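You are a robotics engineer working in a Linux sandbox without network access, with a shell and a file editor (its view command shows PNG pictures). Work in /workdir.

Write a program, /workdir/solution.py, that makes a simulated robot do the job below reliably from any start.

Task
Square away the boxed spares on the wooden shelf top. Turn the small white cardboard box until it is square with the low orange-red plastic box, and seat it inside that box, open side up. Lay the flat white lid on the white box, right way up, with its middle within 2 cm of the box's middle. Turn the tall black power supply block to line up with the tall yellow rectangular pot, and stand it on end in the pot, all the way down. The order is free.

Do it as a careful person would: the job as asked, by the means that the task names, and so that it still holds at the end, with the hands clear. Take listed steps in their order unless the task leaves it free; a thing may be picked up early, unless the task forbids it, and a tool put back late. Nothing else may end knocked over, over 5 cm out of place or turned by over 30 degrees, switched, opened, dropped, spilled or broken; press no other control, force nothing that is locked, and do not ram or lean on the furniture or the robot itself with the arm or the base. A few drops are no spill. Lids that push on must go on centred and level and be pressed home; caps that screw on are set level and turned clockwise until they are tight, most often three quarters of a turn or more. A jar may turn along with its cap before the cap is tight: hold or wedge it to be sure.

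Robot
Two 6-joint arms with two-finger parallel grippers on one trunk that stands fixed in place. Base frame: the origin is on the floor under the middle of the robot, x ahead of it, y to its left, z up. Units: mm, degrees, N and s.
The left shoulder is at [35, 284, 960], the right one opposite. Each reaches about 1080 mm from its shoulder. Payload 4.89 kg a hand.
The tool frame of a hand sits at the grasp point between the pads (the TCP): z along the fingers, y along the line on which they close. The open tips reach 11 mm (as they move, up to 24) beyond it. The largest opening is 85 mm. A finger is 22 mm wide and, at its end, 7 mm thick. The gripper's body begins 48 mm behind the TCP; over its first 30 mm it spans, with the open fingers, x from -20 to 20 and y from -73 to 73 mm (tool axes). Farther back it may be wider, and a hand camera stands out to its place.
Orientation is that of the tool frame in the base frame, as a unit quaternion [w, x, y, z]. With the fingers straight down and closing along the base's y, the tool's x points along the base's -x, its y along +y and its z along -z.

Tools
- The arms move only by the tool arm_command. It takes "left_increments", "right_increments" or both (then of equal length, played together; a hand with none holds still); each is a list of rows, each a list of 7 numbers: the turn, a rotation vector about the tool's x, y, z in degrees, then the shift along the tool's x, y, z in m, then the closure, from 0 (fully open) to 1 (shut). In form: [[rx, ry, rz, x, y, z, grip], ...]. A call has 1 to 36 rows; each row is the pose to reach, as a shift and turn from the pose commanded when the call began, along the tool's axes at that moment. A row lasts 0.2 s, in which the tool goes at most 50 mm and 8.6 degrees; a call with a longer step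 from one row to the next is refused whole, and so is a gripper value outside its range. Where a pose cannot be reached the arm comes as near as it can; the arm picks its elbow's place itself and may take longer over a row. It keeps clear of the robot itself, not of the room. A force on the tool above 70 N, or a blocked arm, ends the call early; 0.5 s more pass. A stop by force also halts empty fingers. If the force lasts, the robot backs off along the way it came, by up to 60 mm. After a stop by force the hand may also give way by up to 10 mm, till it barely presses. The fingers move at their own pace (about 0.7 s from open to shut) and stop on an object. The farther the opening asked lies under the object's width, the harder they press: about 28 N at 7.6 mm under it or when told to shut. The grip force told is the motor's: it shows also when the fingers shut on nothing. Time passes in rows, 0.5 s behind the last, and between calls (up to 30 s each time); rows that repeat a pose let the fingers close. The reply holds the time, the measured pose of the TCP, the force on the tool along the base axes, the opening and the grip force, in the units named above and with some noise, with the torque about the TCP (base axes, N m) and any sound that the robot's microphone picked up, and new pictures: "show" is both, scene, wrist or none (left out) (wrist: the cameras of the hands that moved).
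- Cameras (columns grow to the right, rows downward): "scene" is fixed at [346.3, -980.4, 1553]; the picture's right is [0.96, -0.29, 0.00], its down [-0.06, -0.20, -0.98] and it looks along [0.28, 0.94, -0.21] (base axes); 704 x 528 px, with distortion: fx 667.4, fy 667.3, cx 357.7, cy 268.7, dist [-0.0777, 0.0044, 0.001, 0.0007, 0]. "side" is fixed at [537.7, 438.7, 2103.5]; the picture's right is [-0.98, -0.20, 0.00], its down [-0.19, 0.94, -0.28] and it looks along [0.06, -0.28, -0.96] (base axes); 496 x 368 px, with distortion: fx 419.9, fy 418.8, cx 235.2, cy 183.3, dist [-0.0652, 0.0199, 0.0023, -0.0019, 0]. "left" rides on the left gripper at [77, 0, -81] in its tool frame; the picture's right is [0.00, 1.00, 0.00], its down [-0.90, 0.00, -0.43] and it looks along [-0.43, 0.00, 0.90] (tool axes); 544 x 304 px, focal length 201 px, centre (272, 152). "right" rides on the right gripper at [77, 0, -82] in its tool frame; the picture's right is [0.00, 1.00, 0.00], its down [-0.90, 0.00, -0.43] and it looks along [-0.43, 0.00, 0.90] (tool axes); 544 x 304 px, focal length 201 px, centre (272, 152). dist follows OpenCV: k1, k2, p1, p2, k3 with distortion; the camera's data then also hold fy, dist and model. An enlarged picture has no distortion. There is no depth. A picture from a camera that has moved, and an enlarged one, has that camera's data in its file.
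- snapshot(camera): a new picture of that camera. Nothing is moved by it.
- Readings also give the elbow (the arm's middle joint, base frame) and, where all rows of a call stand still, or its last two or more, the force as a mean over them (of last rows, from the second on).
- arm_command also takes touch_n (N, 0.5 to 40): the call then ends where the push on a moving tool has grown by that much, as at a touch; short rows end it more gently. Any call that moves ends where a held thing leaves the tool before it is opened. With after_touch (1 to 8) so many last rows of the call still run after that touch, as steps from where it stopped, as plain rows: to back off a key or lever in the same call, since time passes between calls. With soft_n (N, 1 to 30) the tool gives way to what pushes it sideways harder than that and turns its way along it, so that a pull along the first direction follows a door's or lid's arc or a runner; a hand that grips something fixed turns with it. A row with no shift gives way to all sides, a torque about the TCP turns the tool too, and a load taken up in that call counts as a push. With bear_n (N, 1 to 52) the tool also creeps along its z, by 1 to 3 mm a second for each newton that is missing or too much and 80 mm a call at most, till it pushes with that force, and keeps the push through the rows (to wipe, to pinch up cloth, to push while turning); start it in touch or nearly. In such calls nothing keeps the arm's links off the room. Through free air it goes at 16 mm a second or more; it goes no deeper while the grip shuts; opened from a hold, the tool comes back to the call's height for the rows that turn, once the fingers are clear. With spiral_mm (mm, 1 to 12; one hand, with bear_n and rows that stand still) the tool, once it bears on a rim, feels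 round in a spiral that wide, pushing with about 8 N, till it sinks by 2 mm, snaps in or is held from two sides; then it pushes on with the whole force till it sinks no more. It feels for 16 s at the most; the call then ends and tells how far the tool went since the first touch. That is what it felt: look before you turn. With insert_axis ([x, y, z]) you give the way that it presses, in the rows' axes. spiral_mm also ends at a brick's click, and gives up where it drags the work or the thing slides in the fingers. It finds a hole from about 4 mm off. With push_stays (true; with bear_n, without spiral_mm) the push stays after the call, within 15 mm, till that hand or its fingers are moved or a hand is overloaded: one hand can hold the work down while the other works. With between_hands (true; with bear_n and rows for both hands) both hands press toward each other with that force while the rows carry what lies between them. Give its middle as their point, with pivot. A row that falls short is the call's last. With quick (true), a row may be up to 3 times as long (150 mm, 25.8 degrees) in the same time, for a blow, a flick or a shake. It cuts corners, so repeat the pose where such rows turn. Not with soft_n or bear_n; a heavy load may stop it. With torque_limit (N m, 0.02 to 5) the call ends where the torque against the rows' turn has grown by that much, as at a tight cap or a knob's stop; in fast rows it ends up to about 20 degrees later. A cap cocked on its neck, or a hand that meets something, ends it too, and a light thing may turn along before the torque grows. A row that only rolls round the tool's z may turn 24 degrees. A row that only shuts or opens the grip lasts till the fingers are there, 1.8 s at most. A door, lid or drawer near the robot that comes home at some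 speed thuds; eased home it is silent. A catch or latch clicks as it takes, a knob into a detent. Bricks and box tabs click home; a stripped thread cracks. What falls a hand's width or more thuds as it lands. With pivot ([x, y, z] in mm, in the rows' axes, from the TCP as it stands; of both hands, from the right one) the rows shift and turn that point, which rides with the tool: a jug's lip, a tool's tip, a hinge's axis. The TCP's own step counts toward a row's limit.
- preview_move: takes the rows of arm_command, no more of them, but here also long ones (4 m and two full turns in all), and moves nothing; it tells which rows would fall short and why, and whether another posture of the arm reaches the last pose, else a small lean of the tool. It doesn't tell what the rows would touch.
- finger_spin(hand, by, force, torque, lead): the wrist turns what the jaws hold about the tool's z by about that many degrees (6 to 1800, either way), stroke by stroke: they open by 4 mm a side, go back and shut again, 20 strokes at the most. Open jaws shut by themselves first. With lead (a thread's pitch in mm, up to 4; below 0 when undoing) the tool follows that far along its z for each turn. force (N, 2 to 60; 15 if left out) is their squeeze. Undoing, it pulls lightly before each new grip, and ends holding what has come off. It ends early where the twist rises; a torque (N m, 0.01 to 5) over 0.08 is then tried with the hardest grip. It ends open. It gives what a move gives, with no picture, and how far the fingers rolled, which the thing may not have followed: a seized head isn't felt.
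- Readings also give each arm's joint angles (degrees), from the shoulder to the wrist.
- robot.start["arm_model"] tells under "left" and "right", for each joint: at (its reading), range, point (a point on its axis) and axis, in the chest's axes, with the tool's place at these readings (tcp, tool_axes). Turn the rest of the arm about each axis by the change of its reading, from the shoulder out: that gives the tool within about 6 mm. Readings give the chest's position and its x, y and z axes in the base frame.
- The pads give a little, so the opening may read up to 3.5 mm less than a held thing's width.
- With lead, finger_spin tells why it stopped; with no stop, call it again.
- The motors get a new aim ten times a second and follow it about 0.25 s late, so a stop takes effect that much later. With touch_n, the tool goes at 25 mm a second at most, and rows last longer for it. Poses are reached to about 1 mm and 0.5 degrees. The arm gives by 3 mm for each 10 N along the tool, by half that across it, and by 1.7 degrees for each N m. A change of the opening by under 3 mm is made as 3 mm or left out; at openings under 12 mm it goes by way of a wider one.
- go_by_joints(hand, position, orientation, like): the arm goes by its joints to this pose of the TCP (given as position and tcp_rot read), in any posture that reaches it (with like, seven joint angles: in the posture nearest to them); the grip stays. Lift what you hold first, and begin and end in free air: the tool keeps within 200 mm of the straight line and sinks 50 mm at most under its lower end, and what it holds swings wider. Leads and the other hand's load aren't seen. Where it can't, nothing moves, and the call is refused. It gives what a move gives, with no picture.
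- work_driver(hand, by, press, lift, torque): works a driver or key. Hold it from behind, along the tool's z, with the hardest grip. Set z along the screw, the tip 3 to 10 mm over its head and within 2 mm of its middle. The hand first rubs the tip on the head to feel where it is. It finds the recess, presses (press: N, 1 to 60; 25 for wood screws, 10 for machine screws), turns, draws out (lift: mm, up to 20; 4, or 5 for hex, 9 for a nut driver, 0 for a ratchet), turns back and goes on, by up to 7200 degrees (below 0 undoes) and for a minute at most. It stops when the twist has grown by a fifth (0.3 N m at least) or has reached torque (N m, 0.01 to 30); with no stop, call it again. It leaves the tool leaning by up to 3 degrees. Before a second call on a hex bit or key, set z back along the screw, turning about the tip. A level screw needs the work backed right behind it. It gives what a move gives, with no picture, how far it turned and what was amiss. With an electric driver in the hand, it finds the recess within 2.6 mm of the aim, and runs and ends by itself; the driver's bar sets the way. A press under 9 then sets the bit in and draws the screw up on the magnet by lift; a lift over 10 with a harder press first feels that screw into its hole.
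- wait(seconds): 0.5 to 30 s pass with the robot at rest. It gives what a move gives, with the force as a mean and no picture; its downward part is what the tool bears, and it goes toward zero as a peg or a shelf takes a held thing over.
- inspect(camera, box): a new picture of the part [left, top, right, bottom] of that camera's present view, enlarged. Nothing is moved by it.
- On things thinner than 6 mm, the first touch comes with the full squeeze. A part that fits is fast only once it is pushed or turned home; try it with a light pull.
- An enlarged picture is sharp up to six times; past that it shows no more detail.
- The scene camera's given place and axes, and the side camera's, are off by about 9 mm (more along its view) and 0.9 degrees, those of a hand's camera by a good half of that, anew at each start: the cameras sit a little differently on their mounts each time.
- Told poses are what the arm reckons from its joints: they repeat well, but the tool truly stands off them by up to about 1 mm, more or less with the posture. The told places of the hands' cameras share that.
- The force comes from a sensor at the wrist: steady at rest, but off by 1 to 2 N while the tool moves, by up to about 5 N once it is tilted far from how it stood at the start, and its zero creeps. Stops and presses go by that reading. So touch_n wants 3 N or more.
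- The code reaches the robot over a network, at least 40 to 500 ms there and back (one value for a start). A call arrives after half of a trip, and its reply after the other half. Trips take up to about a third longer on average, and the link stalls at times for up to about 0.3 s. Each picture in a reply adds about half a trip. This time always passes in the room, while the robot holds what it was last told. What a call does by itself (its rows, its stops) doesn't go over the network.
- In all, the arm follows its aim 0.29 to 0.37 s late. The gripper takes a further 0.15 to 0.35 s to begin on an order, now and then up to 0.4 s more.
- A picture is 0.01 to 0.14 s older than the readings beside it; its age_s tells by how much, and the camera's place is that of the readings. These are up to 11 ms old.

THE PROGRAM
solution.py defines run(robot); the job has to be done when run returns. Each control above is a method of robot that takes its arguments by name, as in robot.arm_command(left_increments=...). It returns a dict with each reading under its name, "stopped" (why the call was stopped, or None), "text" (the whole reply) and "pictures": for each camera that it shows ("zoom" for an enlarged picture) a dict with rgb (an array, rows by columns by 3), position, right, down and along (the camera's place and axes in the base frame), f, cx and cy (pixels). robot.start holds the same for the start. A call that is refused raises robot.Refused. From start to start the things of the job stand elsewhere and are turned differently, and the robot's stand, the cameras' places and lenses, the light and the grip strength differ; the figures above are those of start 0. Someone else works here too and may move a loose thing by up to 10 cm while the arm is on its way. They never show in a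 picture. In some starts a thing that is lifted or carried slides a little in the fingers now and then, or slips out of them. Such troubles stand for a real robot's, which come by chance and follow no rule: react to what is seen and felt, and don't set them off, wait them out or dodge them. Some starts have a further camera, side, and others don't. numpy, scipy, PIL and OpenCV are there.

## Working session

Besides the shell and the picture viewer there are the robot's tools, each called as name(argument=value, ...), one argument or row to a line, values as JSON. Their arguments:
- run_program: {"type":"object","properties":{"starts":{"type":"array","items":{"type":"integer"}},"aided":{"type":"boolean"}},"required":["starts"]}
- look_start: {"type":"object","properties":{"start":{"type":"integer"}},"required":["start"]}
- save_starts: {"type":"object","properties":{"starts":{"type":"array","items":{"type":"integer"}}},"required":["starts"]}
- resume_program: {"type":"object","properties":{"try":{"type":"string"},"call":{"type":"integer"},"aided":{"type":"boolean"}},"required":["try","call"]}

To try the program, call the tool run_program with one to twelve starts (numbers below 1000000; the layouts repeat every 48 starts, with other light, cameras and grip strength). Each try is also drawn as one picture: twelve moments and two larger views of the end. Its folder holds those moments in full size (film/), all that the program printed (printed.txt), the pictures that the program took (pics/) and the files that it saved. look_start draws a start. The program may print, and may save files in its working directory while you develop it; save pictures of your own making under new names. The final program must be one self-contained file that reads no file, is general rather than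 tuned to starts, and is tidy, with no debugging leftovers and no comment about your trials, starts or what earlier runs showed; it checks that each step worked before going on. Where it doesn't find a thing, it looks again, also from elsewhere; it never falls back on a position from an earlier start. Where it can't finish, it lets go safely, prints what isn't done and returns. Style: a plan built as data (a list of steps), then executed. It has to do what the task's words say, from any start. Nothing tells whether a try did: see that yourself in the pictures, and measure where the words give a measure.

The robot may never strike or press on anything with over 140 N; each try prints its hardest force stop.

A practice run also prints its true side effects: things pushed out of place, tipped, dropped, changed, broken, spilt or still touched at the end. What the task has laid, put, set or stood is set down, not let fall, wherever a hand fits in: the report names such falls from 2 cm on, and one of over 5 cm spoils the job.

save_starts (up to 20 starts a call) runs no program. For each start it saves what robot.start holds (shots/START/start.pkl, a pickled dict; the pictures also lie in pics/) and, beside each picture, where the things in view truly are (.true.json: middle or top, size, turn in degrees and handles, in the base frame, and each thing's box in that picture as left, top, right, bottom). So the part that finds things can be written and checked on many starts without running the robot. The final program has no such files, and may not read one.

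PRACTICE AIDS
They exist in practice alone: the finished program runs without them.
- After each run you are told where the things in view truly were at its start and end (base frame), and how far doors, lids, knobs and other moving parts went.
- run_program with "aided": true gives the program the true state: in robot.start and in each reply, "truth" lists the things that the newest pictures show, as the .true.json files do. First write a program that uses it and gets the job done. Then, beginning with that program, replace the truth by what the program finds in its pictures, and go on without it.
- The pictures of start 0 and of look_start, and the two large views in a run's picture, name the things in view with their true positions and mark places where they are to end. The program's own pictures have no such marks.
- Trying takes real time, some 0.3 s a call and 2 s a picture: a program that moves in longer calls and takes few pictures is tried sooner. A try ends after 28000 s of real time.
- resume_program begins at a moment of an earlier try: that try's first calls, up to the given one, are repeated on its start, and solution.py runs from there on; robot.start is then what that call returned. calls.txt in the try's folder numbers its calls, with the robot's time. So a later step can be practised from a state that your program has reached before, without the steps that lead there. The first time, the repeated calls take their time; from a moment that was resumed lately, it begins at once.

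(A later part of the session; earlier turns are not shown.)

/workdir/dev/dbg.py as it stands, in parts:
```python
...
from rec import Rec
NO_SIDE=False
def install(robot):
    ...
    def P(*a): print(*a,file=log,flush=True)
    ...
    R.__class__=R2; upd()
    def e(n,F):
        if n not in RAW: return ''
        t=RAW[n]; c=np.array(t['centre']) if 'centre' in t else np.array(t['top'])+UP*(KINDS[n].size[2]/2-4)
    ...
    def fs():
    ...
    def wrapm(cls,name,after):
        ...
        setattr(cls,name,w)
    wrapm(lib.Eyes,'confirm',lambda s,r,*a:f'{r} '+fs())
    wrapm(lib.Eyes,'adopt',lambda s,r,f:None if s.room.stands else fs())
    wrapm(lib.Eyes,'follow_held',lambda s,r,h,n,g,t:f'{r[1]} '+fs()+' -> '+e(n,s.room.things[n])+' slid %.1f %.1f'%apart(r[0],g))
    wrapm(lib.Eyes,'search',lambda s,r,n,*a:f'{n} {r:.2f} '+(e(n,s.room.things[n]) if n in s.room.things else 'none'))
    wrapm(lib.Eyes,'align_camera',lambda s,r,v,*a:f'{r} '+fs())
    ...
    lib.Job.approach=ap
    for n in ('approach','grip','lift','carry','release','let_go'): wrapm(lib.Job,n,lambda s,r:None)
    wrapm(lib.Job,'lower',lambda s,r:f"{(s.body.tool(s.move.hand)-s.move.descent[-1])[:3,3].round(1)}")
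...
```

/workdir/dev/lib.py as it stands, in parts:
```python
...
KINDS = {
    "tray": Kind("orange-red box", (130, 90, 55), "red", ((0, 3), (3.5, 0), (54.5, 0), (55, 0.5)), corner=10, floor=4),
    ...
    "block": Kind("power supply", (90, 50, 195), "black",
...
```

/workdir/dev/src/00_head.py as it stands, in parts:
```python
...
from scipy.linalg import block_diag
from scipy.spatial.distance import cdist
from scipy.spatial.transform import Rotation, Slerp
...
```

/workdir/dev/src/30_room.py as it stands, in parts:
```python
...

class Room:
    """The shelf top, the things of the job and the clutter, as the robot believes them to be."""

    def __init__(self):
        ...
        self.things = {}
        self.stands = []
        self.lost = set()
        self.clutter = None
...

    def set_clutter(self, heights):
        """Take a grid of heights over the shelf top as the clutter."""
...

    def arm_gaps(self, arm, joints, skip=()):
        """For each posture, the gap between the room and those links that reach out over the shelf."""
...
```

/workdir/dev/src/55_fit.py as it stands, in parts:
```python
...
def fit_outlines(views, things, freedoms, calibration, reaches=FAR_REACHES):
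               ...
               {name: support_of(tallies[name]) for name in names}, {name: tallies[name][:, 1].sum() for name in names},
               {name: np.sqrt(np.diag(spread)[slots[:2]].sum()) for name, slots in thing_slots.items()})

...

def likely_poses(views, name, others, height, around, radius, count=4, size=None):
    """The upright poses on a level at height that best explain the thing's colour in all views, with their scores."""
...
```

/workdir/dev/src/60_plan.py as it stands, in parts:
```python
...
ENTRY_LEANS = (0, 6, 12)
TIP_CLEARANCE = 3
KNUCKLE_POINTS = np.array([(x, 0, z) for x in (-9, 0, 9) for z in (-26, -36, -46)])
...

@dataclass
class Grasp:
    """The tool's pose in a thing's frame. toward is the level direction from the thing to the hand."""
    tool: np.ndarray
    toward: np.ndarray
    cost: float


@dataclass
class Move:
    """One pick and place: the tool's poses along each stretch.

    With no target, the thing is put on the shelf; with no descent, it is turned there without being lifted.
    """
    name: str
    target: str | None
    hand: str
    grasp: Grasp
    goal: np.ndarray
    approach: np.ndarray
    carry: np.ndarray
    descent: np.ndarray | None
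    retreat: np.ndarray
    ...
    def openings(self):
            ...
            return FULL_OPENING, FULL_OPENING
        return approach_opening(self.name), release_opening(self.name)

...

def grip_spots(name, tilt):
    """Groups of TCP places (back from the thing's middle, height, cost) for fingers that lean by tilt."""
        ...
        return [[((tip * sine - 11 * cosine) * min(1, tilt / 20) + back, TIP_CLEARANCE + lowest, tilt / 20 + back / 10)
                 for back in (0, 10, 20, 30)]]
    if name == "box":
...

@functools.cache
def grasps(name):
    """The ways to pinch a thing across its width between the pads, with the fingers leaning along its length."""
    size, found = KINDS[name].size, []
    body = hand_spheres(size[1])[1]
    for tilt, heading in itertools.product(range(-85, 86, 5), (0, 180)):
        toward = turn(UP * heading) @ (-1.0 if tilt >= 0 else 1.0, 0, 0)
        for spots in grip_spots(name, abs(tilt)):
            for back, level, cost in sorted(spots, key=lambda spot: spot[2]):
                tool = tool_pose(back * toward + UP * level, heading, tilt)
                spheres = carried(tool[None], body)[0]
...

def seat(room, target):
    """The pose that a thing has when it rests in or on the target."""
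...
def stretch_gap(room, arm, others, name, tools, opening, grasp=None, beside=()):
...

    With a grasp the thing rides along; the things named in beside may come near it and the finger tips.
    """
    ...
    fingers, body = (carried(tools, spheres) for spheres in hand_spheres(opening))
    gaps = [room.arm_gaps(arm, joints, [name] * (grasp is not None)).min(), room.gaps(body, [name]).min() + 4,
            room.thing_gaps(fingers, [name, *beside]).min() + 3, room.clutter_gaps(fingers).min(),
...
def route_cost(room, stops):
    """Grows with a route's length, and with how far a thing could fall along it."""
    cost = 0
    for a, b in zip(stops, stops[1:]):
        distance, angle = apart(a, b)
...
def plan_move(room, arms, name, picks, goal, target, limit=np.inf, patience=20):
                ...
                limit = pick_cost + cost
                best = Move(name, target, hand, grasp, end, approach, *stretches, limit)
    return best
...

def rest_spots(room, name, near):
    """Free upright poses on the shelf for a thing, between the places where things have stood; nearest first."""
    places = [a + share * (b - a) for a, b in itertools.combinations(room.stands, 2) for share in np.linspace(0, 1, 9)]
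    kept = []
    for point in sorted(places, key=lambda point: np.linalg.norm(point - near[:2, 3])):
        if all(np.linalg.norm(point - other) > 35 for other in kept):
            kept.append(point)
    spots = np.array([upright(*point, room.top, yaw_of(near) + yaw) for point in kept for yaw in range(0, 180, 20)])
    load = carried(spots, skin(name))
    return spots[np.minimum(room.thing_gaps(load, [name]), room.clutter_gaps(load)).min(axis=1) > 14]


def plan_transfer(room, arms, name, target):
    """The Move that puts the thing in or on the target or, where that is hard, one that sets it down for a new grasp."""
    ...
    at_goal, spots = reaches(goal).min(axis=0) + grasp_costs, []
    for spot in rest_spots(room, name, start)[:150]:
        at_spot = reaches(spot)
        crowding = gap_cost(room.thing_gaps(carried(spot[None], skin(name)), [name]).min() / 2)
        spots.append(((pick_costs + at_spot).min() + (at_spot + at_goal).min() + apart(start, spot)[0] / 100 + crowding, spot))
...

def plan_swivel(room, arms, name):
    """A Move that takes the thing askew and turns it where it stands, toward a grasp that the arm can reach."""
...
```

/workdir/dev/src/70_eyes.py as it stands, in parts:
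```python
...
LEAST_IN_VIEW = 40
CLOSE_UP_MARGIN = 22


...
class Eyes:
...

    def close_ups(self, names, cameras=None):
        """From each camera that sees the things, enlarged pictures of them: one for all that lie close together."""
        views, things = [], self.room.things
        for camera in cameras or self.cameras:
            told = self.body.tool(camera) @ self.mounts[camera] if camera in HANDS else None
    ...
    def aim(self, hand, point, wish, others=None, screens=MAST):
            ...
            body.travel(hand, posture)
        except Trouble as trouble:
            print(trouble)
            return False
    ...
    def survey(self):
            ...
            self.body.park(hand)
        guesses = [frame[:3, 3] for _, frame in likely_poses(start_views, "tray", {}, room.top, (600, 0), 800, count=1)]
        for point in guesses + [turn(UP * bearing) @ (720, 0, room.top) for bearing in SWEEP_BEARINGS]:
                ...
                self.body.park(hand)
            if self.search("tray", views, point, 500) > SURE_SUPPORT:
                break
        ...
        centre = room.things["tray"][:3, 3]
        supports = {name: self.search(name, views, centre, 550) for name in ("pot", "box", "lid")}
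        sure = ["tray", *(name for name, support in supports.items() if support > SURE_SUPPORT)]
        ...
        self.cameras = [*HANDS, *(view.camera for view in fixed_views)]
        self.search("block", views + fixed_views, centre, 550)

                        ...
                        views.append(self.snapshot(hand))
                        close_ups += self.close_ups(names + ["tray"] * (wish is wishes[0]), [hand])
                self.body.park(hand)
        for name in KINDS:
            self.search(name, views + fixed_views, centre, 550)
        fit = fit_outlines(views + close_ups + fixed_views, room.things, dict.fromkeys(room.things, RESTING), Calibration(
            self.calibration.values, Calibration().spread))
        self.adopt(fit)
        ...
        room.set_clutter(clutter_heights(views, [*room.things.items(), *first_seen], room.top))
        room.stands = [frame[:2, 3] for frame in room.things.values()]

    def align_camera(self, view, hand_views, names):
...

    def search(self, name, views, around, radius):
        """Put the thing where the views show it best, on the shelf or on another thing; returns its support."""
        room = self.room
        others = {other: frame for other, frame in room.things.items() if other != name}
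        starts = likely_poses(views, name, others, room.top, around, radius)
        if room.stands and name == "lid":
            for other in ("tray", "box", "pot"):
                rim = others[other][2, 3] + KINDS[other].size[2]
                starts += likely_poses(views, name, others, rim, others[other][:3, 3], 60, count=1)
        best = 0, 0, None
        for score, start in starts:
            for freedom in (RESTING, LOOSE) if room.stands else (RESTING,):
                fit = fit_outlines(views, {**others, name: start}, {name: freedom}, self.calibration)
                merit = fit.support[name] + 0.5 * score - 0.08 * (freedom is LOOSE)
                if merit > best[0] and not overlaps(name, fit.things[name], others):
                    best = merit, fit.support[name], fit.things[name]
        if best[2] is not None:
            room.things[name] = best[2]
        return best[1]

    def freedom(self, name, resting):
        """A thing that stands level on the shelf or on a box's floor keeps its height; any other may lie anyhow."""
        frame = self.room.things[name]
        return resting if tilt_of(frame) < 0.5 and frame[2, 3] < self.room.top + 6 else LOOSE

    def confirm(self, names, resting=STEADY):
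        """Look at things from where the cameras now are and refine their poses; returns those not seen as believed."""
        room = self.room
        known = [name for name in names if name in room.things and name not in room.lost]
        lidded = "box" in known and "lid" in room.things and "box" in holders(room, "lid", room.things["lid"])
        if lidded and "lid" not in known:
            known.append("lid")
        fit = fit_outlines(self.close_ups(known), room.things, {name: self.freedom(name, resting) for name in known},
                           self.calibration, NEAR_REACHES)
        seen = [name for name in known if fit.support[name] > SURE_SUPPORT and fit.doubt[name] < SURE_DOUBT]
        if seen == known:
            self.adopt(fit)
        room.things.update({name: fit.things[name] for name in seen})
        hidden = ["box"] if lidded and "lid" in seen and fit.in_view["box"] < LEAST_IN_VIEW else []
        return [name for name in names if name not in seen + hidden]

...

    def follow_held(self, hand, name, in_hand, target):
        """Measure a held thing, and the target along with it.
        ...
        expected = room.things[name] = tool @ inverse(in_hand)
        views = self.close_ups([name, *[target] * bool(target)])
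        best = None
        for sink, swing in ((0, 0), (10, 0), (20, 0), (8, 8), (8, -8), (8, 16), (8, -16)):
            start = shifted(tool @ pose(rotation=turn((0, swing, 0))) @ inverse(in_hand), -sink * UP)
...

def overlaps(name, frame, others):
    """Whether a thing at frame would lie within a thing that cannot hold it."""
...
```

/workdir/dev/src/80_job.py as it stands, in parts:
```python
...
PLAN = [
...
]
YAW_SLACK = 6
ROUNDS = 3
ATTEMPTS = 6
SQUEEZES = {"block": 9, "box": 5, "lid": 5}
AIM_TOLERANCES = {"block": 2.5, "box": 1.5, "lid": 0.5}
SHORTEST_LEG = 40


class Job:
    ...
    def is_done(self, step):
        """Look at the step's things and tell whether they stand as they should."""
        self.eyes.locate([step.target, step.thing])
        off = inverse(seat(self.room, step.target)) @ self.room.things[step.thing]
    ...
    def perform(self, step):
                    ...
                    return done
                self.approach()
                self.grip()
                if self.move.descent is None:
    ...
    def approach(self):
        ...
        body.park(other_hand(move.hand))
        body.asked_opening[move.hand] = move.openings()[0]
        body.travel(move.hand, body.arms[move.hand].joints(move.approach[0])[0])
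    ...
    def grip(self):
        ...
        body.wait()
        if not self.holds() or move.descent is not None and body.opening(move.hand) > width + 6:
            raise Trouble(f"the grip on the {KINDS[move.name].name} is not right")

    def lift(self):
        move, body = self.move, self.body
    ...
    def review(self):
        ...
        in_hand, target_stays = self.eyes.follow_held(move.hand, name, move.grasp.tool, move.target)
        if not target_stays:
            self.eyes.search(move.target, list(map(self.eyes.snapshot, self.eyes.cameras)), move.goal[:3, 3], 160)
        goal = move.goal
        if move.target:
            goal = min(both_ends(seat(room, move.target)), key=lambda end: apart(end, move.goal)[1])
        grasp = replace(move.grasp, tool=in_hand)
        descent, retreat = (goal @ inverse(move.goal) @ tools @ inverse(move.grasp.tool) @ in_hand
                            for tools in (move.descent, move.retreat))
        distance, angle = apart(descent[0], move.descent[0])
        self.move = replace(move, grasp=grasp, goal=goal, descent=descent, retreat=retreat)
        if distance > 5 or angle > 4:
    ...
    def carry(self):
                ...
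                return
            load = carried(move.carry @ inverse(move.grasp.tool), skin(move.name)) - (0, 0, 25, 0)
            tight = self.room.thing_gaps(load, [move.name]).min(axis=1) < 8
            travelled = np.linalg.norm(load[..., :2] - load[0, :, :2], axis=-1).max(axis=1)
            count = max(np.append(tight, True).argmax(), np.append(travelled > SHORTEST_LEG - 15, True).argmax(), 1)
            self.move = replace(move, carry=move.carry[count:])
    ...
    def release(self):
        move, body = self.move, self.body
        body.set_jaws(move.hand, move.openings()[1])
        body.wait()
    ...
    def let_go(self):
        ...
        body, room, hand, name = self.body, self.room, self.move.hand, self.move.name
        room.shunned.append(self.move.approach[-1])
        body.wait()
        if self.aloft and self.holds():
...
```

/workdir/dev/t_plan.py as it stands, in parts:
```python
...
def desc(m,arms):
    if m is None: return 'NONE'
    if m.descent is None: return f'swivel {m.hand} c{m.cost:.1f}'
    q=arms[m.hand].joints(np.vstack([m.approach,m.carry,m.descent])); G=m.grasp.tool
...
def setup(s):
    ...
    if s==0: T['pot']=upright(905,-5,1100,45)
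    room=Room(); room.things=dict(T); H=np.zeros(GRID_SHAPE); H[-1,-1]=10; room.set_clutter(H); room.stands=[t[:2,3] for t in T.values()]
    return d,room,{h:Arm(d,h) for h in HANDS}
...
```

View /workdir/runs/015_start18/film.png

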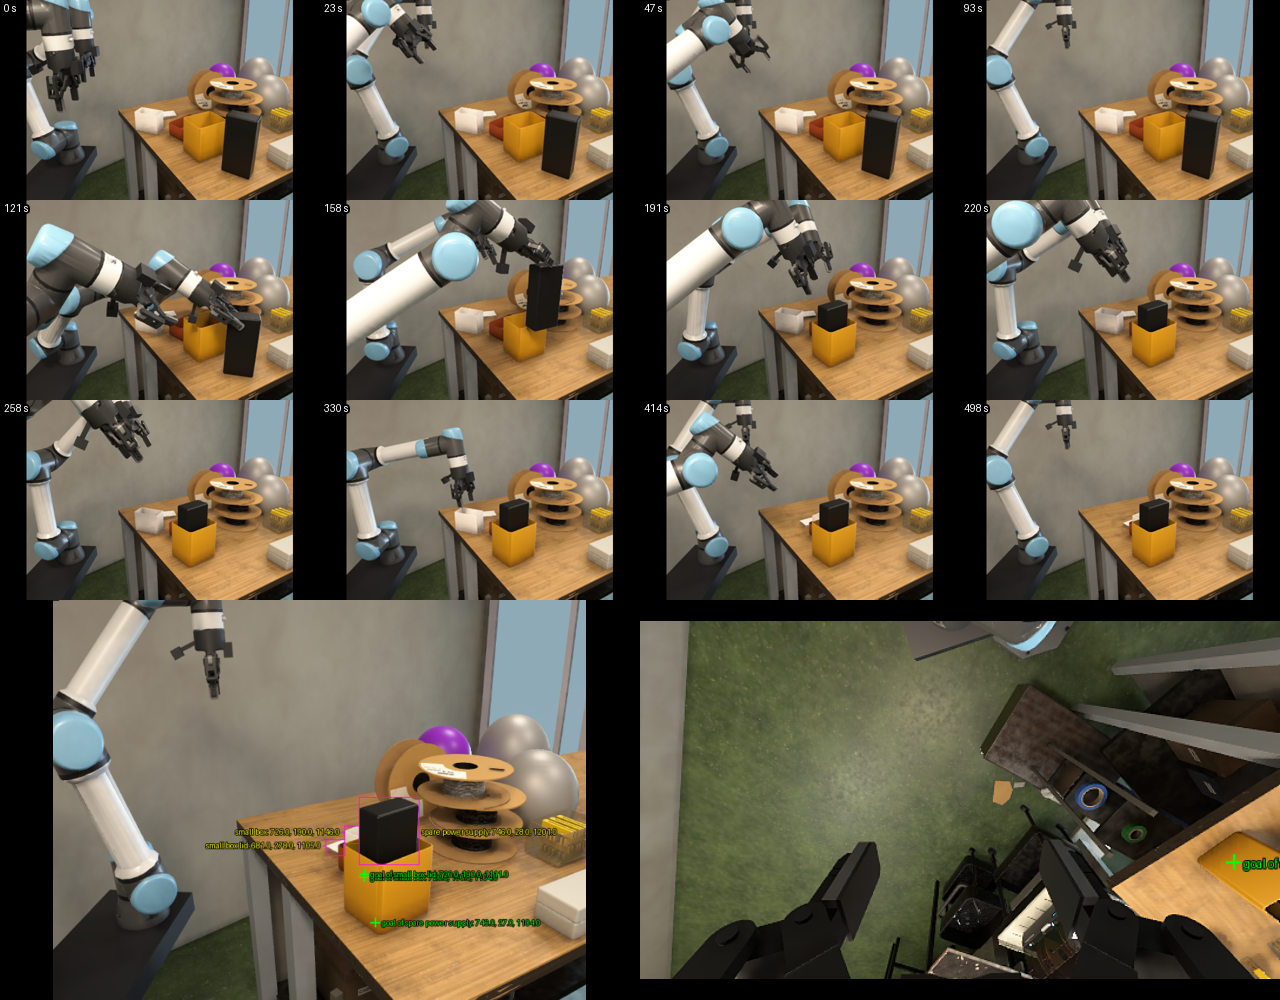

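```bash
cd /workdir/dev; python - <<'EOF'
p='src/00_head.py'; s=open(p).read()
s=s.replace("from scipy.spatial.distance import cdist","from scipy.spatial import ConvexHull\nfrom scipy.spatial.distance import cdist")
open(p,'w').write(s)

p='src/30_room.py'; s=open(p).read()
s=s.replace("        self.stands = []\n","        self.shelf = None\n")
s=s.replace('''    def set_clutter(''','''    def known(self, *but):
        """The poses of the things that are not lost."""
        return {name: frame for name, frame in self.things.items() if name not in (*self.lost, *but)}

    def note_footprints(self):
        """Count the ground under the things that stand on the shelf as part of it."""
        corners = [place(frame, skin(name)[:, :3])[:, :2] for name, frame in self.known().items()
                   if frame[2, 3] < self.top + 3]
        self.shelf = ConvexHull(np.vstack(corners + ([self.shelf.points[self.shelf.vertices]] if self.shelf else [])))

    def shelf_margins(self, points):
        """How far points lie within the part of the shelf on which things have stood."""
        return -(points[..., :2] @ self.shelf.equations[:, :2].T + self.shelf.equations[:, 2]).max(axis=-1)

    def set_clutter(''')
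s=s.replace('''class Room:''','''@functools.cache
def skin(name):
    """Points (as spheres of no size) all over a thing's box."""
    length, width, height = KINDS[name].size
    grid = itertools.product(np.linspace(-length / 2, length / 2, 5), np.linspace(-width / 2, width / 2, 3),
                             np.linspace(0, height, 2 + height // 45))
    return np.array([(*point, 0) for point in grid])


class Room:''')
s=s.replace('''    def arm_gaps(''','''    def standing_room(self, name, frames):
        """For each of a thing's poses, its gap to the other things and the clutter."""
        load = carried(np.asarray(frames), skin(name))
        return np.minimum(self.thing_gaps(load, [name]), self.clutter_gaps(load)).min(axis=1)

    def arm_gaps(''')
open(p,'w').write(s)

p='src/60_plan.py'; s=open(p).read()
a=s.index('@functools.cache\ndef skin('); b=s.index('def seat(')
s=s[:a]+'''def hold_depth(name, in_hand):
    """How far a thing could sink between the pads before they lose it, from the tool's pose in its frame."""
    _, width, height = KINDS[name].size
    return height - place(in_hand, [(x, 0, tip_reach(width)) for x in (-11, 11)])[:, 2].min()


'''+s[b:]
a=s.index('@dataclass\nclass Move'); b=s.index('def grip_spots(')
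s=s[:a]+'''@dataclass
class Move:
    """One handling of a thing, with the tool's poses along each stretch. With no target, the thing ends on the shelf."""
    style: str
    name: str
    target: str | None
    hand: str
    opening: float
    grasp: Grasp
    goal: np.ndarray
    approach: np.ndarray
    carry: np.ndarray
    descent: np.ndarray | None
    retreat: np.ndarray
    cost: float


def open_width(name):
    return KINDS[name].size[1] + 15


'''+s[b:]
s=s.replace("release_opening(","open_width(").replace("approach_opening(","open_width(")
s=s.replace("for back in (0, 10, 20, 30)]]","for back in backs] for backs in ((0, 10, 20), (30, 36), (44,))]")
s=s.replace("TIP_CLEARANCE = 3","TIP_CLEARANCE = 2.2")
s=s.replace('''    With a grasp the thing rides along; the things named in beside may come near it and the finger tips.''','''    With a grasp the thing rides along; the things named in beside may touch it and come near the finger tips.''')
s=s.replace('''    gaps = [room.arm_gaps(''','''    if room.thing_gaps(fingers, [name]).min() < -2.5 or room.top_gaps(fingers).min() < 0:
        return -np.inf
    gaps = [room.arm_gaps(''')
s=s.replace('''    """Grows with a route's length, and with how far a thing could fall along it."""
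    cost = 0
''','''    """Grows with a route's length, with how far a thing could fall along it and as it strays off the shelf."""
    cost = max(0, -room.shelf_margins(np.array(stops)[:, :3, 3]).min()) / 15
''')
s=s.replace("Move(name, target, hand, grasp, end, approach, *stretches, limit)",'Move("lift", name, target, hand, open_width(name), grasp, end, approach, *stretches, limit)')
a=s.index('def rest_spots('); b=s.index('def plan_transfer(')
s=s[:a]+'''def rest_spots(room, name, near):
    """Free upright poses on the shelf for a thing, the nearest to the pose near first."""
    steps = np.arange(-8, 9) * 40
    changes = sorted(itertools.product(steps, steps, range(-80, 81, 20)), key=np.linalg.norm)
    spots = np.array([upright(near[0, 3] + x, near[1, 3] + y, room.top, yaw_of(near) + yaw) for x, y, yaw in changes])
    spots = spots[room.shelf_margins(carried(spots, skin(name))).min(axis=1) > -10]
    return spots[room.standing_room(name, spots) > 14] if len(spots) else spots


'''+s[b:]
s=s.replace("rest_spots(room, name, start)[:150]","rest_spots(room, name, start)[:300]")
s=s.replace("crowding = gap_cost(room.thing_gaps(carried(spot[None], skin(name)), [name]).min() / 2)","crowding = gap_cost(room.standing_room(name, [spot])[0] / 2)")
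a=s.index('def plan_swivel(')
s=s[:a]+'''def plan_slide(room, arms, style, name, opening, options):
    """The cheapest Move that slides the thing over the shelf, out of the (cost, grasp, goal) options; or None."""
    start, best, limit = room.things[name], None, np.inf
    fingers = np.vstack(hand_spheres(opening))
    for (hand, arm), (cost, grasp, goal) in itertools.product(arms.items(), options):
        tools = line(start, goal, step=10) @ grasp.tool
        cost += posture_cost(arm, tools).max()
        if cost < limit:
            others = parked_rest(arms[other_hand(hand)])
            extra, approach = way_in(room, arm, others, name, tools[0], opening)
            more, retreat = way_in(room.with_thing(name, goal), arm, others, name, tools[-1], opening)
            cost += extra + more + gap_cost(stretch_gap(room, arm, others, name, tools, opening))
            if cost < limit:
                spheres = carried(approach, fingers)
                if (box_distance(spheres[..., :3], start, KINDS[name].size) - spheres[..., 3]).min() > 0:
                    best, limit = Move(style, name, None, hand, opening, grasp, goal, approach, tools, None, retreat[::-1], cost), cost
    return best


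def plan_swivel(room, arms, name):
    """A Move that takes the thing askew and turns it where it stands, toward a grasp that an arm can reach."""
    start, options = room.things[name], []
    if name == "lid" or tilt_of(start) > 2 or holders(room, name, start):
        return None
    for skew in (-25, -18, -10, 10, 18, 25):
        goal = start @ pose(rotation=turn(UP * np.sign(skew) * SWIVEL_TURN))
        if room.standing_room(name, line(start, goal)).min() > 5:
            options += [(abs(skew) / 5, replace(grasp, tool=pose(grasp.tool[:3, 3], turn(UP * skew) @ grasp.tool[:3, :3])), goal)
                        for grasp in grasps(name)]
    return plan_slide(room, arms, "swivel", name, FULL_OPENING, options)


def plan_drag(room, arms, name):
    """A Move that draws the lid out from beside other things, under the shut finger tips."""
    start = room.things[name]
    if name != "lid" or tilt_of(start) > 50 or place(start, skin(name)[:, :3])[:, 2].min() > room.top + 8:
        return None
    goals = []
    for distance, bearing in itertools.product((30, 50, 75), range(0, 360, 20)):
        way = line(start, shifted(start, turn(UP * bearing) @ (distance, 0, 0)), step=8)
        gaps = room.standing_room(name, way)
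        if gaps.min() > gaps[0] - 1.5 and gaps[-1] > gaps[0] + 15:
            goals.append((distance / 2 - min(gaps[-1], 50) - 2 * min(0, room.shelf_margins(way[-1, :3, 3]) - 10), way[-1]))
    options = []
    for x, y, heading, tilt in itertools.product((-30, 0, 30), (-12, 0, 12), range(0, 360, 30), (0, 20)):
        tips = place(start, (x, y, KINDS[name].size[2])) + UP * (6 + tilt / 5 + tilt_of(start) / 4)
        tool = tool_pose(tips, heading, tilt) @ pose((0, 0, -tip_reach(0)))
        options += [(rank + np.hypot(x, y) / 15 + tilt / 20 + (tips[2] - room.top) / 10, Grasp(inverse(start) @ tool, UP, 0), goal)
                    for rank, (_, goal) in enumerate(sorted(goals, key=lambda option: option[0])[:2])]
    return plan_slide(room, arms, "drag", name, 0, sorted(options, key=lambda option: option[0]))


def plan_next_move(room, arms, name, target):
    """The next Move toward putting the thing in or on the target, as far from the clutter as can be; or None."""
    for planner in (functools.partial(plan_transfer, target=target), plan_swivel, plan_drag):
        for room.clutter_allowance in CLUTTER_ALLOWANCES:
            move = planner(room, arms, name)
            if move:
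                return move
    room.clutter_allowance = 0
    return None
'''
open(p,'w').write(s)

p='src/55_fit.py'; s=open(p).read()
s=s.replace("np.sqrt(np.diag(spread)[slots[:2]].sum())","np.sqrt(np.diag(spread)[slots[:3]].sum())")
a=s.index('def likely_poses(')
s=s[:a]+'''def likely_poses(views, name, others, plane, radius, count=4, sunk=0):
    """The (score, pose) pairs that best explain the thing's colour in all views, with the thing standing on a plane.

    The search goes round the plane's origin. With sunk, the thing reaches that far below the plane, out of sight.
    """
    size = np.subtract(KINDS[name].size, UP * sunk)
    steps = np.arange(-radius, radius + 1, SEARCH_STEP)
    ground = np.dstack([*np.meshgrid(steps, steps, indexing="ij"), np.zeros((len(steps),) * 2)])
    layers = []
    for share in (0.2, 0.55, 0.9) if size[2] > 20 else (1,):
        points = place(plane, ground + UP * share * size[2])
        total, weight = np.zeros(ground.shape[:2]), np.full(ground.shape[:2], 0.4)
        for view in views:
            pixels = view.project(points)
            seen = view.sample(view.uncovered, pixels)
            for other, frame in others.items():
                seen = seen * ~behind_box(view.frame[:3, 3], points, frame, KINDS[other].size)
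            total += seen * colour_match(view.sample(view.rgb, pixels), KINDS[name].colour)
            weight += seen
        layers.append((total / weight) ** 2)
    solid = np.mean(layers, axis=0).astype(np.float32)
    x, y = np.mgrid[-22:23, -22:23] * SEARCH_STEP
    yaws, scores = np.arange(0, 180, 7.5), []
    for yaw in np.radians(yaws):
        excess = np.maximum(abs(x * np.cos(yaw) + y * np.sin(yaw)) - size[0] / 2,
                            abs(y * np.cos(yaw) - x * np.sin(yaw)) - size[1] / 2)
        inner = soft(excess, 2.5, -2.5)
        ring = (1 - inner) * soft(excess, 24, 18)
        scores.append(cv2.filter2D(solid, -1, inner / inner.sum() - ring / ring.sum(), borderType=cv2.BORDER_CONSTANT))
    scores, found = np.array(scores), []
    for _ in range(count):
        turned, row, column = np.unravel_index(scores.argmax(), scores.shape)
        if scores[turned, row, column] < 0.08:
            break
        found.append((scores[turned, row, column], plane @ upright(*ground[row, column, :2], -sunk, yaws[turned])))
        near = np.linalg.norm(ground - ground[row, column], axis=-1) < 40
        scores[(abs(wrap(yaws - yaws[turned], 180)) < 40)[:, None, None] & near] = 0
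    return found


def rim_planes(name, frame):
    """The planes in which a flat thing may lie that rests on this thing's rim: level, or leaning over an edge."""
    half = np.array(KINDS[name].size) * (0.5, 0.5, 1)
    yield frame @ pose(UP * half)
    for side, lean in itertools.product(range(4), (-20, 15, 30, 45, 60, 75)):
        yield frame @ pose(rotation=turn(UP * 90 * side)) @ pose((half[side % 2], 0, half[2]), turn((0, lean, 0)))


def evenness(views, things):
    """How evenly bright the lid's top looks, from 0 to 1; this tells it from the opening of its box."""
    points = place(things["lid"], [(x, y, KINDS["lid"].size[2]) for x in np.linspace(-44, 44, 9) for y in (-21, -7, 7, 21)])
    ratios = [1.0]
    for view in views:
        pixels, sight = view.project(points), view.frame[:3, 3] - points.mean(axis=0)
        seen = view.sample(view.uncovered, pixels[None])[0] > 0.9
        for other in things.keys() - {"lid", "box"}:
            seen &= ~behind_box(view.frame[:3, 3], points, things[other], KINDS[other].size)
        if seen.sum() > 20 and sight @ things["lid"][:3, 2] > 0.35 * np.linalg.norm(sight):
            ratios.append(np.divide(*np.percentile(view.sample(view.rgb, pixels[None])[0, seen, 2] + 10, (15, 85))))
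    return np.median(ratios[1:] or ratios)


'''
open(p,'w').write(s)

p='src/70_eyes.py'; s=open(p).read()
s=s.replace('''    def close_ups(self, names, cameras=None):''','''    def close_ups(self, names, things, cameras=None):''')
s=s.replace("        views, things = [], self.room.things\n","        views = []\n")
s=s.replace('''self.close_ups(names + ["tray"] * (wish is wishes[0]), [hand])''','''self.close_ups(names + ["tray"] * (wish is wishes[0]), room.things, [hand])''')
s=s.replace('''likely_poses(start_views, "tray", {}, room.top, (600, 0), 800, count=1)''','''likely_poses(start_views, "tray", {}, pose((600, 0, room.top)), 800, count=1)''')
s=s.replace('''self.search("tray", views, point, 500) > SURE_SUPPORT''','''self.spot("tray", views, point) > SURE_SUPPORT''')
s=s.replace("self.search(name, views, centre, 550)","self.spot(name, views, centre)").replace('self.search("block", views + fixed_views, centre, 550)','self.spot("block", views + fixed_views, centre)').replace("self.search(name, views + fixed_views, centre, 550)","self.spot(name, views + fixed_views, centre)")
s=s.replace('''        for name in KINDS:
            if fit.support.get(name, 0) < SURE_SUPPORT:
                self.find_again(name)
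''','''        self.find_again([name for name in KINDS if fit.support.get(name, 0) < SURE_SUPPORT])
''')
s=s.replace("        room.stands = [frame[:2, 3] for frame in room.things.values()]\n","        room.note_footprints()\n")
a=s.index('    def search('); b=s.index('    def follow_held(')
s=s[:a]+'''    def search(self, name, views, around, radius):
        """The support and the pose with which the views show the thing best, on the shelf or in or on another thing."""
        room, others = self.room, self.room.known(name)
        starts = likely_poses(views, name, others, pose((*around[:2], room.top)), radius)
        if room.shelf:
            starts.append((0.3, room.things[name]))
            if name in CONTAINERS:
                holder = KINDS[CONTAINERS[name]]
                rim = room.things[CONTAINERS[name]] @ pose(UP * holder.size[2])
                starts += likely_poses(views, name, others, rim, 80, count=2, sunk=holder.size[2] - holder.floor)
            if name == "lid":
                leaning = [option for other in ("tray", "box") for plane in rim_planes(other, room.things[other])
                           for option in likely_poses(views, name, others, plane, 130, count=1)]
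                starts += sorted(leaning, key=lambda option: -option[0])[:14]
        best = 0, 0, None
        for (score, start), loose in itertools.product(starts, (False, True) if room.shelf else (False,)):
            if loose or self.stands_level(start):
                fit = fit_outlines(views, {**others, name: start}, {name: LOOSE if loose else RESTING}, self.calibration)
                merit = fit.support[name] + 0.4 * score - 0.08 * loose
                if merit > best[0] and self.plausible(name, fit.things, views):
                    best = merit, fit.support[name], fit.things[name]
        return best[1:]

    def spot(self, name, views, around):
        """Put the thing where the views show it best; returns its support."""
        support, frame = self.search(name, views, around, 550)
        if frame is not None:
            self.room.things[name] = frame
        return support

    def stands_level(self, frame):
        return tilt_of(frame) < 0.5 and frame[2, 3] < self.room.top + 6

    def plausible(self, name, things, views):
        """Whether the thing can be where things has it: not within the shelf or another thing, a lid not hollow."""
        frame = things[name]
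        if place(frame, skin(name)[:, :3])[:, 2].min() < self.room.top - 6:
            return False
        for other in things.keys() - {name, *NESTING[name]}:
            if box_distance(middle(name, frame), things[other], KINDS[other].size) < 5:
                return False
        return name != "lid" or "box" not in things or apart(frame, things["box"])[0] > 110 \\
            or evenness(views, things) > LEAST_EVENNESS

    def check(self, guesses, resting):
        """Look from where the cameras now are; the things seen at the guessed poses are refined, adopted and returned."""
        things = {**self.room.known(), **guesses}
        lidded = "box" in guesses and "lid" in things and box_distance(things["lid"][:3, 3], things["box"], KINDS["box"].size) < 5
        names = [*guesses, *["lid"] * (lidded and "lid" not in guesses)]
        views = self.close_ups(names, things)
        fit = fit_outlines(views, things, {name: resting if self.stands_level(things[name]) else LOOSE for name in names},
                           self.calibration, NEAR_REACHES)
        seen = [name for name in names if fit.support[name] > SURE_SUPPORT and fit.doubt[name] < SURE_DOUBT
                and self.plausible(name, fit.things, views)]
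        if seen == names:
            self.adopt(fit)
        self.room.things.update({name: fit.things[name] for name in seen})
        if lidded and "lid" in seen and fit.in_view["box"] < LEAST_IN_VIEW:
            seen.append("box")
        self.room.lost.difference_update(seen)
        return seen

    def confirm(self, names, resting=STEADY):
        """Check things where they are believed to be; returns those that are not seen there."""
        seen = self.check({name: self.room.things[name] for name in names}, resting)
        return [name for name in names if name not in seen]

    def locate(self, names):
        self.find_again(self.confirm(names, RESTING))

    def find_again(self, names):
        """Look for things from more and more places, keeping the hands off all that they may have been moved to."""
        room, views, guesses = self.room, [], {}
        for name in names:
            room.things.setdefault(name, room.things["tray"])
        room.lost.update(names)
        for attempt, wish in enumerate(2 * CLOSER_WISHES):
            names = [name for name in names if name in room.lost]
            if not names:
                return
            point = middle(names[0], guesses.get(names[0], room.things[names[0]]) if attempt % 2 else room.things[names[0]])
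            for hand in HANDS:
                self.aim(hand, point, np.add(wish, (25 * attempt, 0, 0, 0)), screens=self.body.rest_of_robot(hand))
            if attempt == 0 and not self.confirm(names, RESTING):
                return
            views = [view for view in views if view.camera in HANDS][-4:] + list(map(self.snapshot, self.cameras))
            for name in names:
                if name in room.lost:
                    _, guess = self.search(name, views, room.things[name][:3, 3], 200 + 50 * attempt)
                    if guess is not None:
                        guesses[name] = guess
                        self.check({name: guess}, RESTING)
        if room.lost.intersection(names):
            raise Trouble(f"cannot find the {' and the '.join(KINDS[name].name for name in names if name in room.lost)}")

'''+s[b:]
s=s.replace("views = self.close_ups([name, *[target] * bool(target)])","views = self.close_ups([name, *[target] * bool(target)], room.things)")
s=s.replace("((0, 0), (10, 0), (20, 0), (8, 8),","((0, 0), (10, 0), (20, 0), (30, 0), (8, 8),")
s=s[:s.index('def overlaps(')].rstrip()+'\n\n\n'
s=s.replace("CLOSE_UP_MARGIN = 22\n",'''LEAST_EVENNESS = 0.7
CLOSE_UP_MARGIN = 22
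CONTAINERS = {"block": "pot", "box": "tray"}
NESTING = {"block": ("pot",), "pot": ("block",), "box": ("tray",), "tray": ("box",), "lid": ("tray", "box")}
''')
open(p,'w').write(s)

p='src/80_job.py'; s=open(p).read()
s=s.replace('''YAW_SLACK = 6
''','''ACTIONS = {
    "lift": ("approach", "grip", "lift", "carry", "lower", "release"),
    "swivel": ("approach", "grip", "swivel", "release"),
    "drag": ("approach", "drag", "release"),
}
YAW_SLACK = 6
''')
s=s.replace("AIM_TOLERANCES =",'LEAST_HOLDS = {"block": 21, "box": 14, "lid": 4.5}\nAIM_TOLERANCES =')
s=s.replace("self.eyes.locate([step.target, step.thing])","self.eyes.locate([step.thing, step.target])\n        self.room.note_footprints()")
a=s.index('                self.approach()\n'); b=s.index('            except Trouble as trouble:\n                print(f"{step.text}')
s=s[:a]+'''                for action in ACTIONS[self.move.style]:
                    getattr(self, action)()
'''+s[b:]
s=s.replace("move.openings()[0]","move.opening").replace("move.openings()[1]","move.opening")
s=s.replace("move.descent is not None and body.opening",'move.style == "lift" and body.opening')
s=s.replace('''    def lift(self):''','''    def swivel(self):
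        self.body.go(self.move.hand, self.move.carry, pace=8, touch_n=25)

    def drag(self):
        move, body = self.move, self.body
        body.command(move.hand, np.tile(body.tool(move.hand), (10, 1, 1)), bear_n=4)
        offset = (body.tool(move.hand) - move.carry[0])[:3, 3]
        body.follow(move.hand, [shifted(tool, offset) for tool in move.carry[1:]], pace=3, bear_n=4)

    def lift(self):''')
s=s.replace('''        if not target_stays:
            self.eyes.search(move.target, list(map(self.eyes.snapshot, self.eyes.cameras)), move.goal[:3, 3], 160)
        goal = move.goal
''','''        self.move = replace(move, grasp=replace(move.grasp, tool=in_hand))
        if not target_stays:
            self.eyes.catch_up(move.target)
        goal = move.goal
        if move.target and hold_depth(name, in_hand) < LEAST_HOLDS[name] \\
                and np.linalg.norm((room.things[name] - goal)[:2, 3]) > COMMITTED:
            raise Trouble(f"the {KINDS[name].name} has slid too far in the fingers")
''')
s=s.replace("        grasp = replace(move.grasp, tool=in_hand)\n","").replace("self.move = replace(move, grasp=grasp, goal=goal,","self.move = replace(self.move, goal=goal,")
s=s.replace("SHORTEST_LEG = 40\n","SHORTEST_LEG = 25\nCOMMITTED = 70\n").replace("SHORTEST_LEG - 15","SHORTEST_LEG")
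s=s.replace("skin(move.name)) - (0, 0, 25, 0)\n","skin(move.name))\n            load[..., 2] -= min(25, hold_depth(move.name, move.grasp.tool))\n")
s=s.replace('''        room.shunned.append(self.move.approach[-1])
''','''        if not self.aloft:
            room.shunned.append(self.move.approach[-1])
''')
open(p,'w').write(s)

p='src/70_eyes.py'; s=open(p).read()
s=s.replace('''    def follow_held(''','''    def catch_up(self, name):
        """Look for a thing that seems to have moved, without moving the hands."""
        views = list(map(self.snapshot, self.cameras))
        support, guess = self.search(name, views, self.room.things[name][:3, 3], 160)
        if support > 0.4:
            self.check({name: guess}, RESTING)

    def follow_held(''')
open(p,'w').write(s)

s=open('t_plan.py').read()
s=s.replace("room.stands=[t[:2,3] for t in T.values()]","room.note_footprints()").replace("f'swivel {m.hand}","f'{m.style} {m.hand}")
open('t_plan.py','w').write(s)
s=open('dbg.py').read()
s=s.replace("""wrapm(lib.Eyes,'confirm',lambda s,r,*a:f'{r} '+fs())""","""wrapm(lib.Eyes,'check',lambda s,r,g,*a:('ok ' if set(g)<=set(r) else f'MISS {set(g)-set(r)} ')+fs()+(' ev%.2f'%evenness(last[1],last[0].things) if 'lid' in last[0].support else ''))""")
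s=s.replace("None if s.room.stands else fs()","None if s.room.shelf else fs()")
s=s.replace("""f'{n} {r:.2f} '+(e(n,s.room.things[n]) if n in s.room.things else 'none')""","""f'{n} {r[0]:.2f} '+(e(n,r[1]) if r[1] is not None else 'none')""")
s=s.replace("""    def e(n,F):
""","""    def e(n,F):
""").replace("'lift','carry'","'lift','drag','swivel','carry'")
s=s.replace("""    for n in ('approach'""","""    if DROPS:
        import random; rnd=random.Random(int(abs(robot.start['left_position'][0])*10)+SEED); left=[DROPS[1]]; oc=lib.Job.carry
        lib.PLAN[:]=[st for st in lib.PLAN if st.thing in DROPS[2]]
        def carry(s):
            m=s.move
            if m.name==DROPS[0] and m.target and left[0] and len(m.carry):
                fine=np.vstack([line(a,b,step=3) for a,b in zip([s.body.tool(m.hand),*m.carry],m.carry)])
                d=np.linalg.norm(((fine@inverse(m.grasp.tool))-m.goal)[:,:2,3],axis=1); want=rnd.uniform(*DROPS[3])
                k=max(2,np.argmax(d<want)); left[0]-=1
                s.body.go(m.hand,fine[1:k+1],pace=20); off=inverse(m.goal)@s.body.tool(m.hand)@inverse(m.grasp.tool)
                s.body.set_jaws(m.hand,KINDS[m.name].size[1]+6); s.body.wait(1.5); s.eyes.snapshot('scene'); s.eyes.snapshot('left'); s.eyes.snapshot('right')
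                t=RAW[m.name]; P('DROP at',off[:3,3].round(),'->',place(inverse(m.goal),t['centre']).round(),'tilt',t.get('tilt'),'yaw %.0f'%wrap(yaw_of(T[m.name])-yaw_of(m.goal),180))
                s.body.asked_opening[m.hand]=KINDS[m.name].size[1]+6
                raise Trouble('dropped')
            return oc(s)
        lib.Job.carry=carry
    for n in ('approach'""")
s=s.replace("NO_SIDE=False","NO_SIDE=False; DROPS=None; SEED=0")
open('dbg.py','w').write(s)
EOF
sed -i 's/|confirm \\\[\x27|/|MISS|DROP|is_done True lid|/' brief.sh; cat brief.sh
./build.sh; python t_plan.py 0 1 4 7 8 18 21 34; python - <<'EOF'
from t_plan import *
d,room,arms=setup(18); room.things['block']=seat(room,'pot'); room.things['box']=seat(room,'tray')
for off in ((30,94,0),(0,80,0),(0,-85,5),(125,0,0),(-105,10,80)):
    room.things['lid']=room.things['tray']@upright(off[0],off[1],0,off[2]); t=time.time()
    m=plan_next_move(room,arms,'lid','box'); print(off,desc(m,arms),m and (inverse(room.things['tray'])@m.goal)[:3,3].round(),round(time.time()-t,1))
EOF
```

```text
#!/bin/bash
for d in "$@"; do echo "== $d"; awk '/survey top/{f=1} f' $d/log.txt | grep -E "MOVE|TROUBLE|search|replan|stop|lower|failed|cpu|Error|survey|MISS|DROP|is_done True lid|follow_held False|slid ([4-9]|[1-9][0-9])\." | grep -v "changed by as much" | sed -E 's/\(([-0-9. ]+) y([-0-9.]+) t[0-9.]+\/[0-9]+\)/(\1)/g' | cut -c1-${W:-170}; done
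 0 | l t45 b0 z183 l0 h22 e33 c1.4 [40,40]=> r t65 b26 z164 l6 h159 e22 c10.6 | l t-20 b0 z79 l0 h79 e32 c1.4 | l t15 b4 z24 l0 h36 e33 c2.4 4.5
 1 | l t45 b0 z183 l0 h22 e25 c4.1 [40,60]=> r t85 b20 z164 l0 h154 e46 c5.9 | r t35 b0 z79 l0 h79 e34 c1.6 | l t-45 b6 z24 l0 h36 e24 c6.4 4.9
 4 | r t85 b20 z164 l0 h154 e22 c7.5 | r t40 b0 z79 l0 h79 e29 c4.2 | r t45 b50 z24 l0 h36 e29 c10.9 2.4
 7 | l t60 b18 z183 l0 h22 e34 c4.5 [0,60]=> r t85 b20 z164 l0 h154 e46 c5.9 | l t25 b0 z79 l0 h79 e38 c1.5 | l t20 b4 z24 l0 h36 e32 c2.4 5.1
 8 | swivel right c5.8 [0,30]=> r t65 b26 z160 l6 h159 e23 c11.5 | r t25 b0 z79 l0 h79 e34 c1.4 | l t40 b4 z24 l0 h36 e24 c5.8 3.3
18 | r t60 b18 z183 l0 h154 e24 c15.4 | l t10 b0 z78 l0 h79 e34 c1.1 | l t5 b2 z22 l0 h36 e35 c1.4 2.4
21 | r t25 b0 z177 l0 h22 e36 c1.0 [0,80]=> l t65 b22 z177 l0 h154 e34 c6.0 | l t-5 b0 z77 l0 h79 e31 c1.0 | l t0 b0 z21 l0 h36 e35 c1.3 3.9
34 | l t45 b0 z183 l0 h22 e23 c4.4 [291,60]=> r t70 b22 z179 l6 h159 e30 c8.3 | r t25 b0 z79 l0 h79 e34 c1.5 | l t25 b2 z24 l0 h36 e32 c2.9 4.1
(30, 94, 0) drag left c1.7 [ 27. 124.   0.] 2.3
(0, 80, 0) drag left c2.5 [ 13. 128.   0.] 2.4
(0, -85, 5) NONE None 3.0
(125, 0, 0) l t0 b0 z21 l0 h36 e25 c7.5 [ 0.  0. 81.] 1.3
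(-105, 10, 80) drag left c2.3 [-126.   31.    0.] 2.3
```

```bash
cd /workdir && ls && ls dev dev/src && wc -l dev/src/*.py && cat dev/build.sh && cat solution.py && df -h . | tail -1 && du -sh runs
```

```text
dev
pics
runs
shots
solution.py
start0
dev:
__pycache__
brief.sh
build.sh
common.py
dbg.py
lib.py
m1.png
m2.png
mont.py
rec.py
replay.py
src
summ.py
surv.py
t.png
t.py
t2.png
t_acc.py
t_cl.py
t_col.py
t_col2.py
t_det.py
t_ik.py
t_ik2.py
t_ov.py
t_plan.py
t_shape.py
t_view.py
tile.py

dev/src:
00_head.py
05_things.py
10_geom.py
20_arm.py
30_room.py
40_motion.py
45_views.py
50_view.py
55_fit.py
57_clutter.py
60_plan.py
70_eyes.py
80_job.py
   22 dev/src/00_head.py
   23 dev/src/05_things.py
   83 dev/src/10_geom.py
  123 dev/src/20_arm.py
  145 dev/src/30_room.py
  100 dev/src/40_motion.py
   39 dev/src/45_views.py
   95 dev/src/50_view.py
  250 dev/src/55_fit.py
   38 dev/src/57_clutter.py
  390 dev/src/60_plan.py
  280 dev/src/70_eyes.py
  259 dev/src/80_job.py
 1847 total
#!/bin/bash
cd /workdir; cat dev/src/*.py > dev/lib.py
import sys; sys.path.insert(0,'/workdir/dev')
import dbg; dbg.NO_SIDE=True
from dbg import run
/dev/vda        252G  7.7G   74G  10% /
6.2G	runs
```

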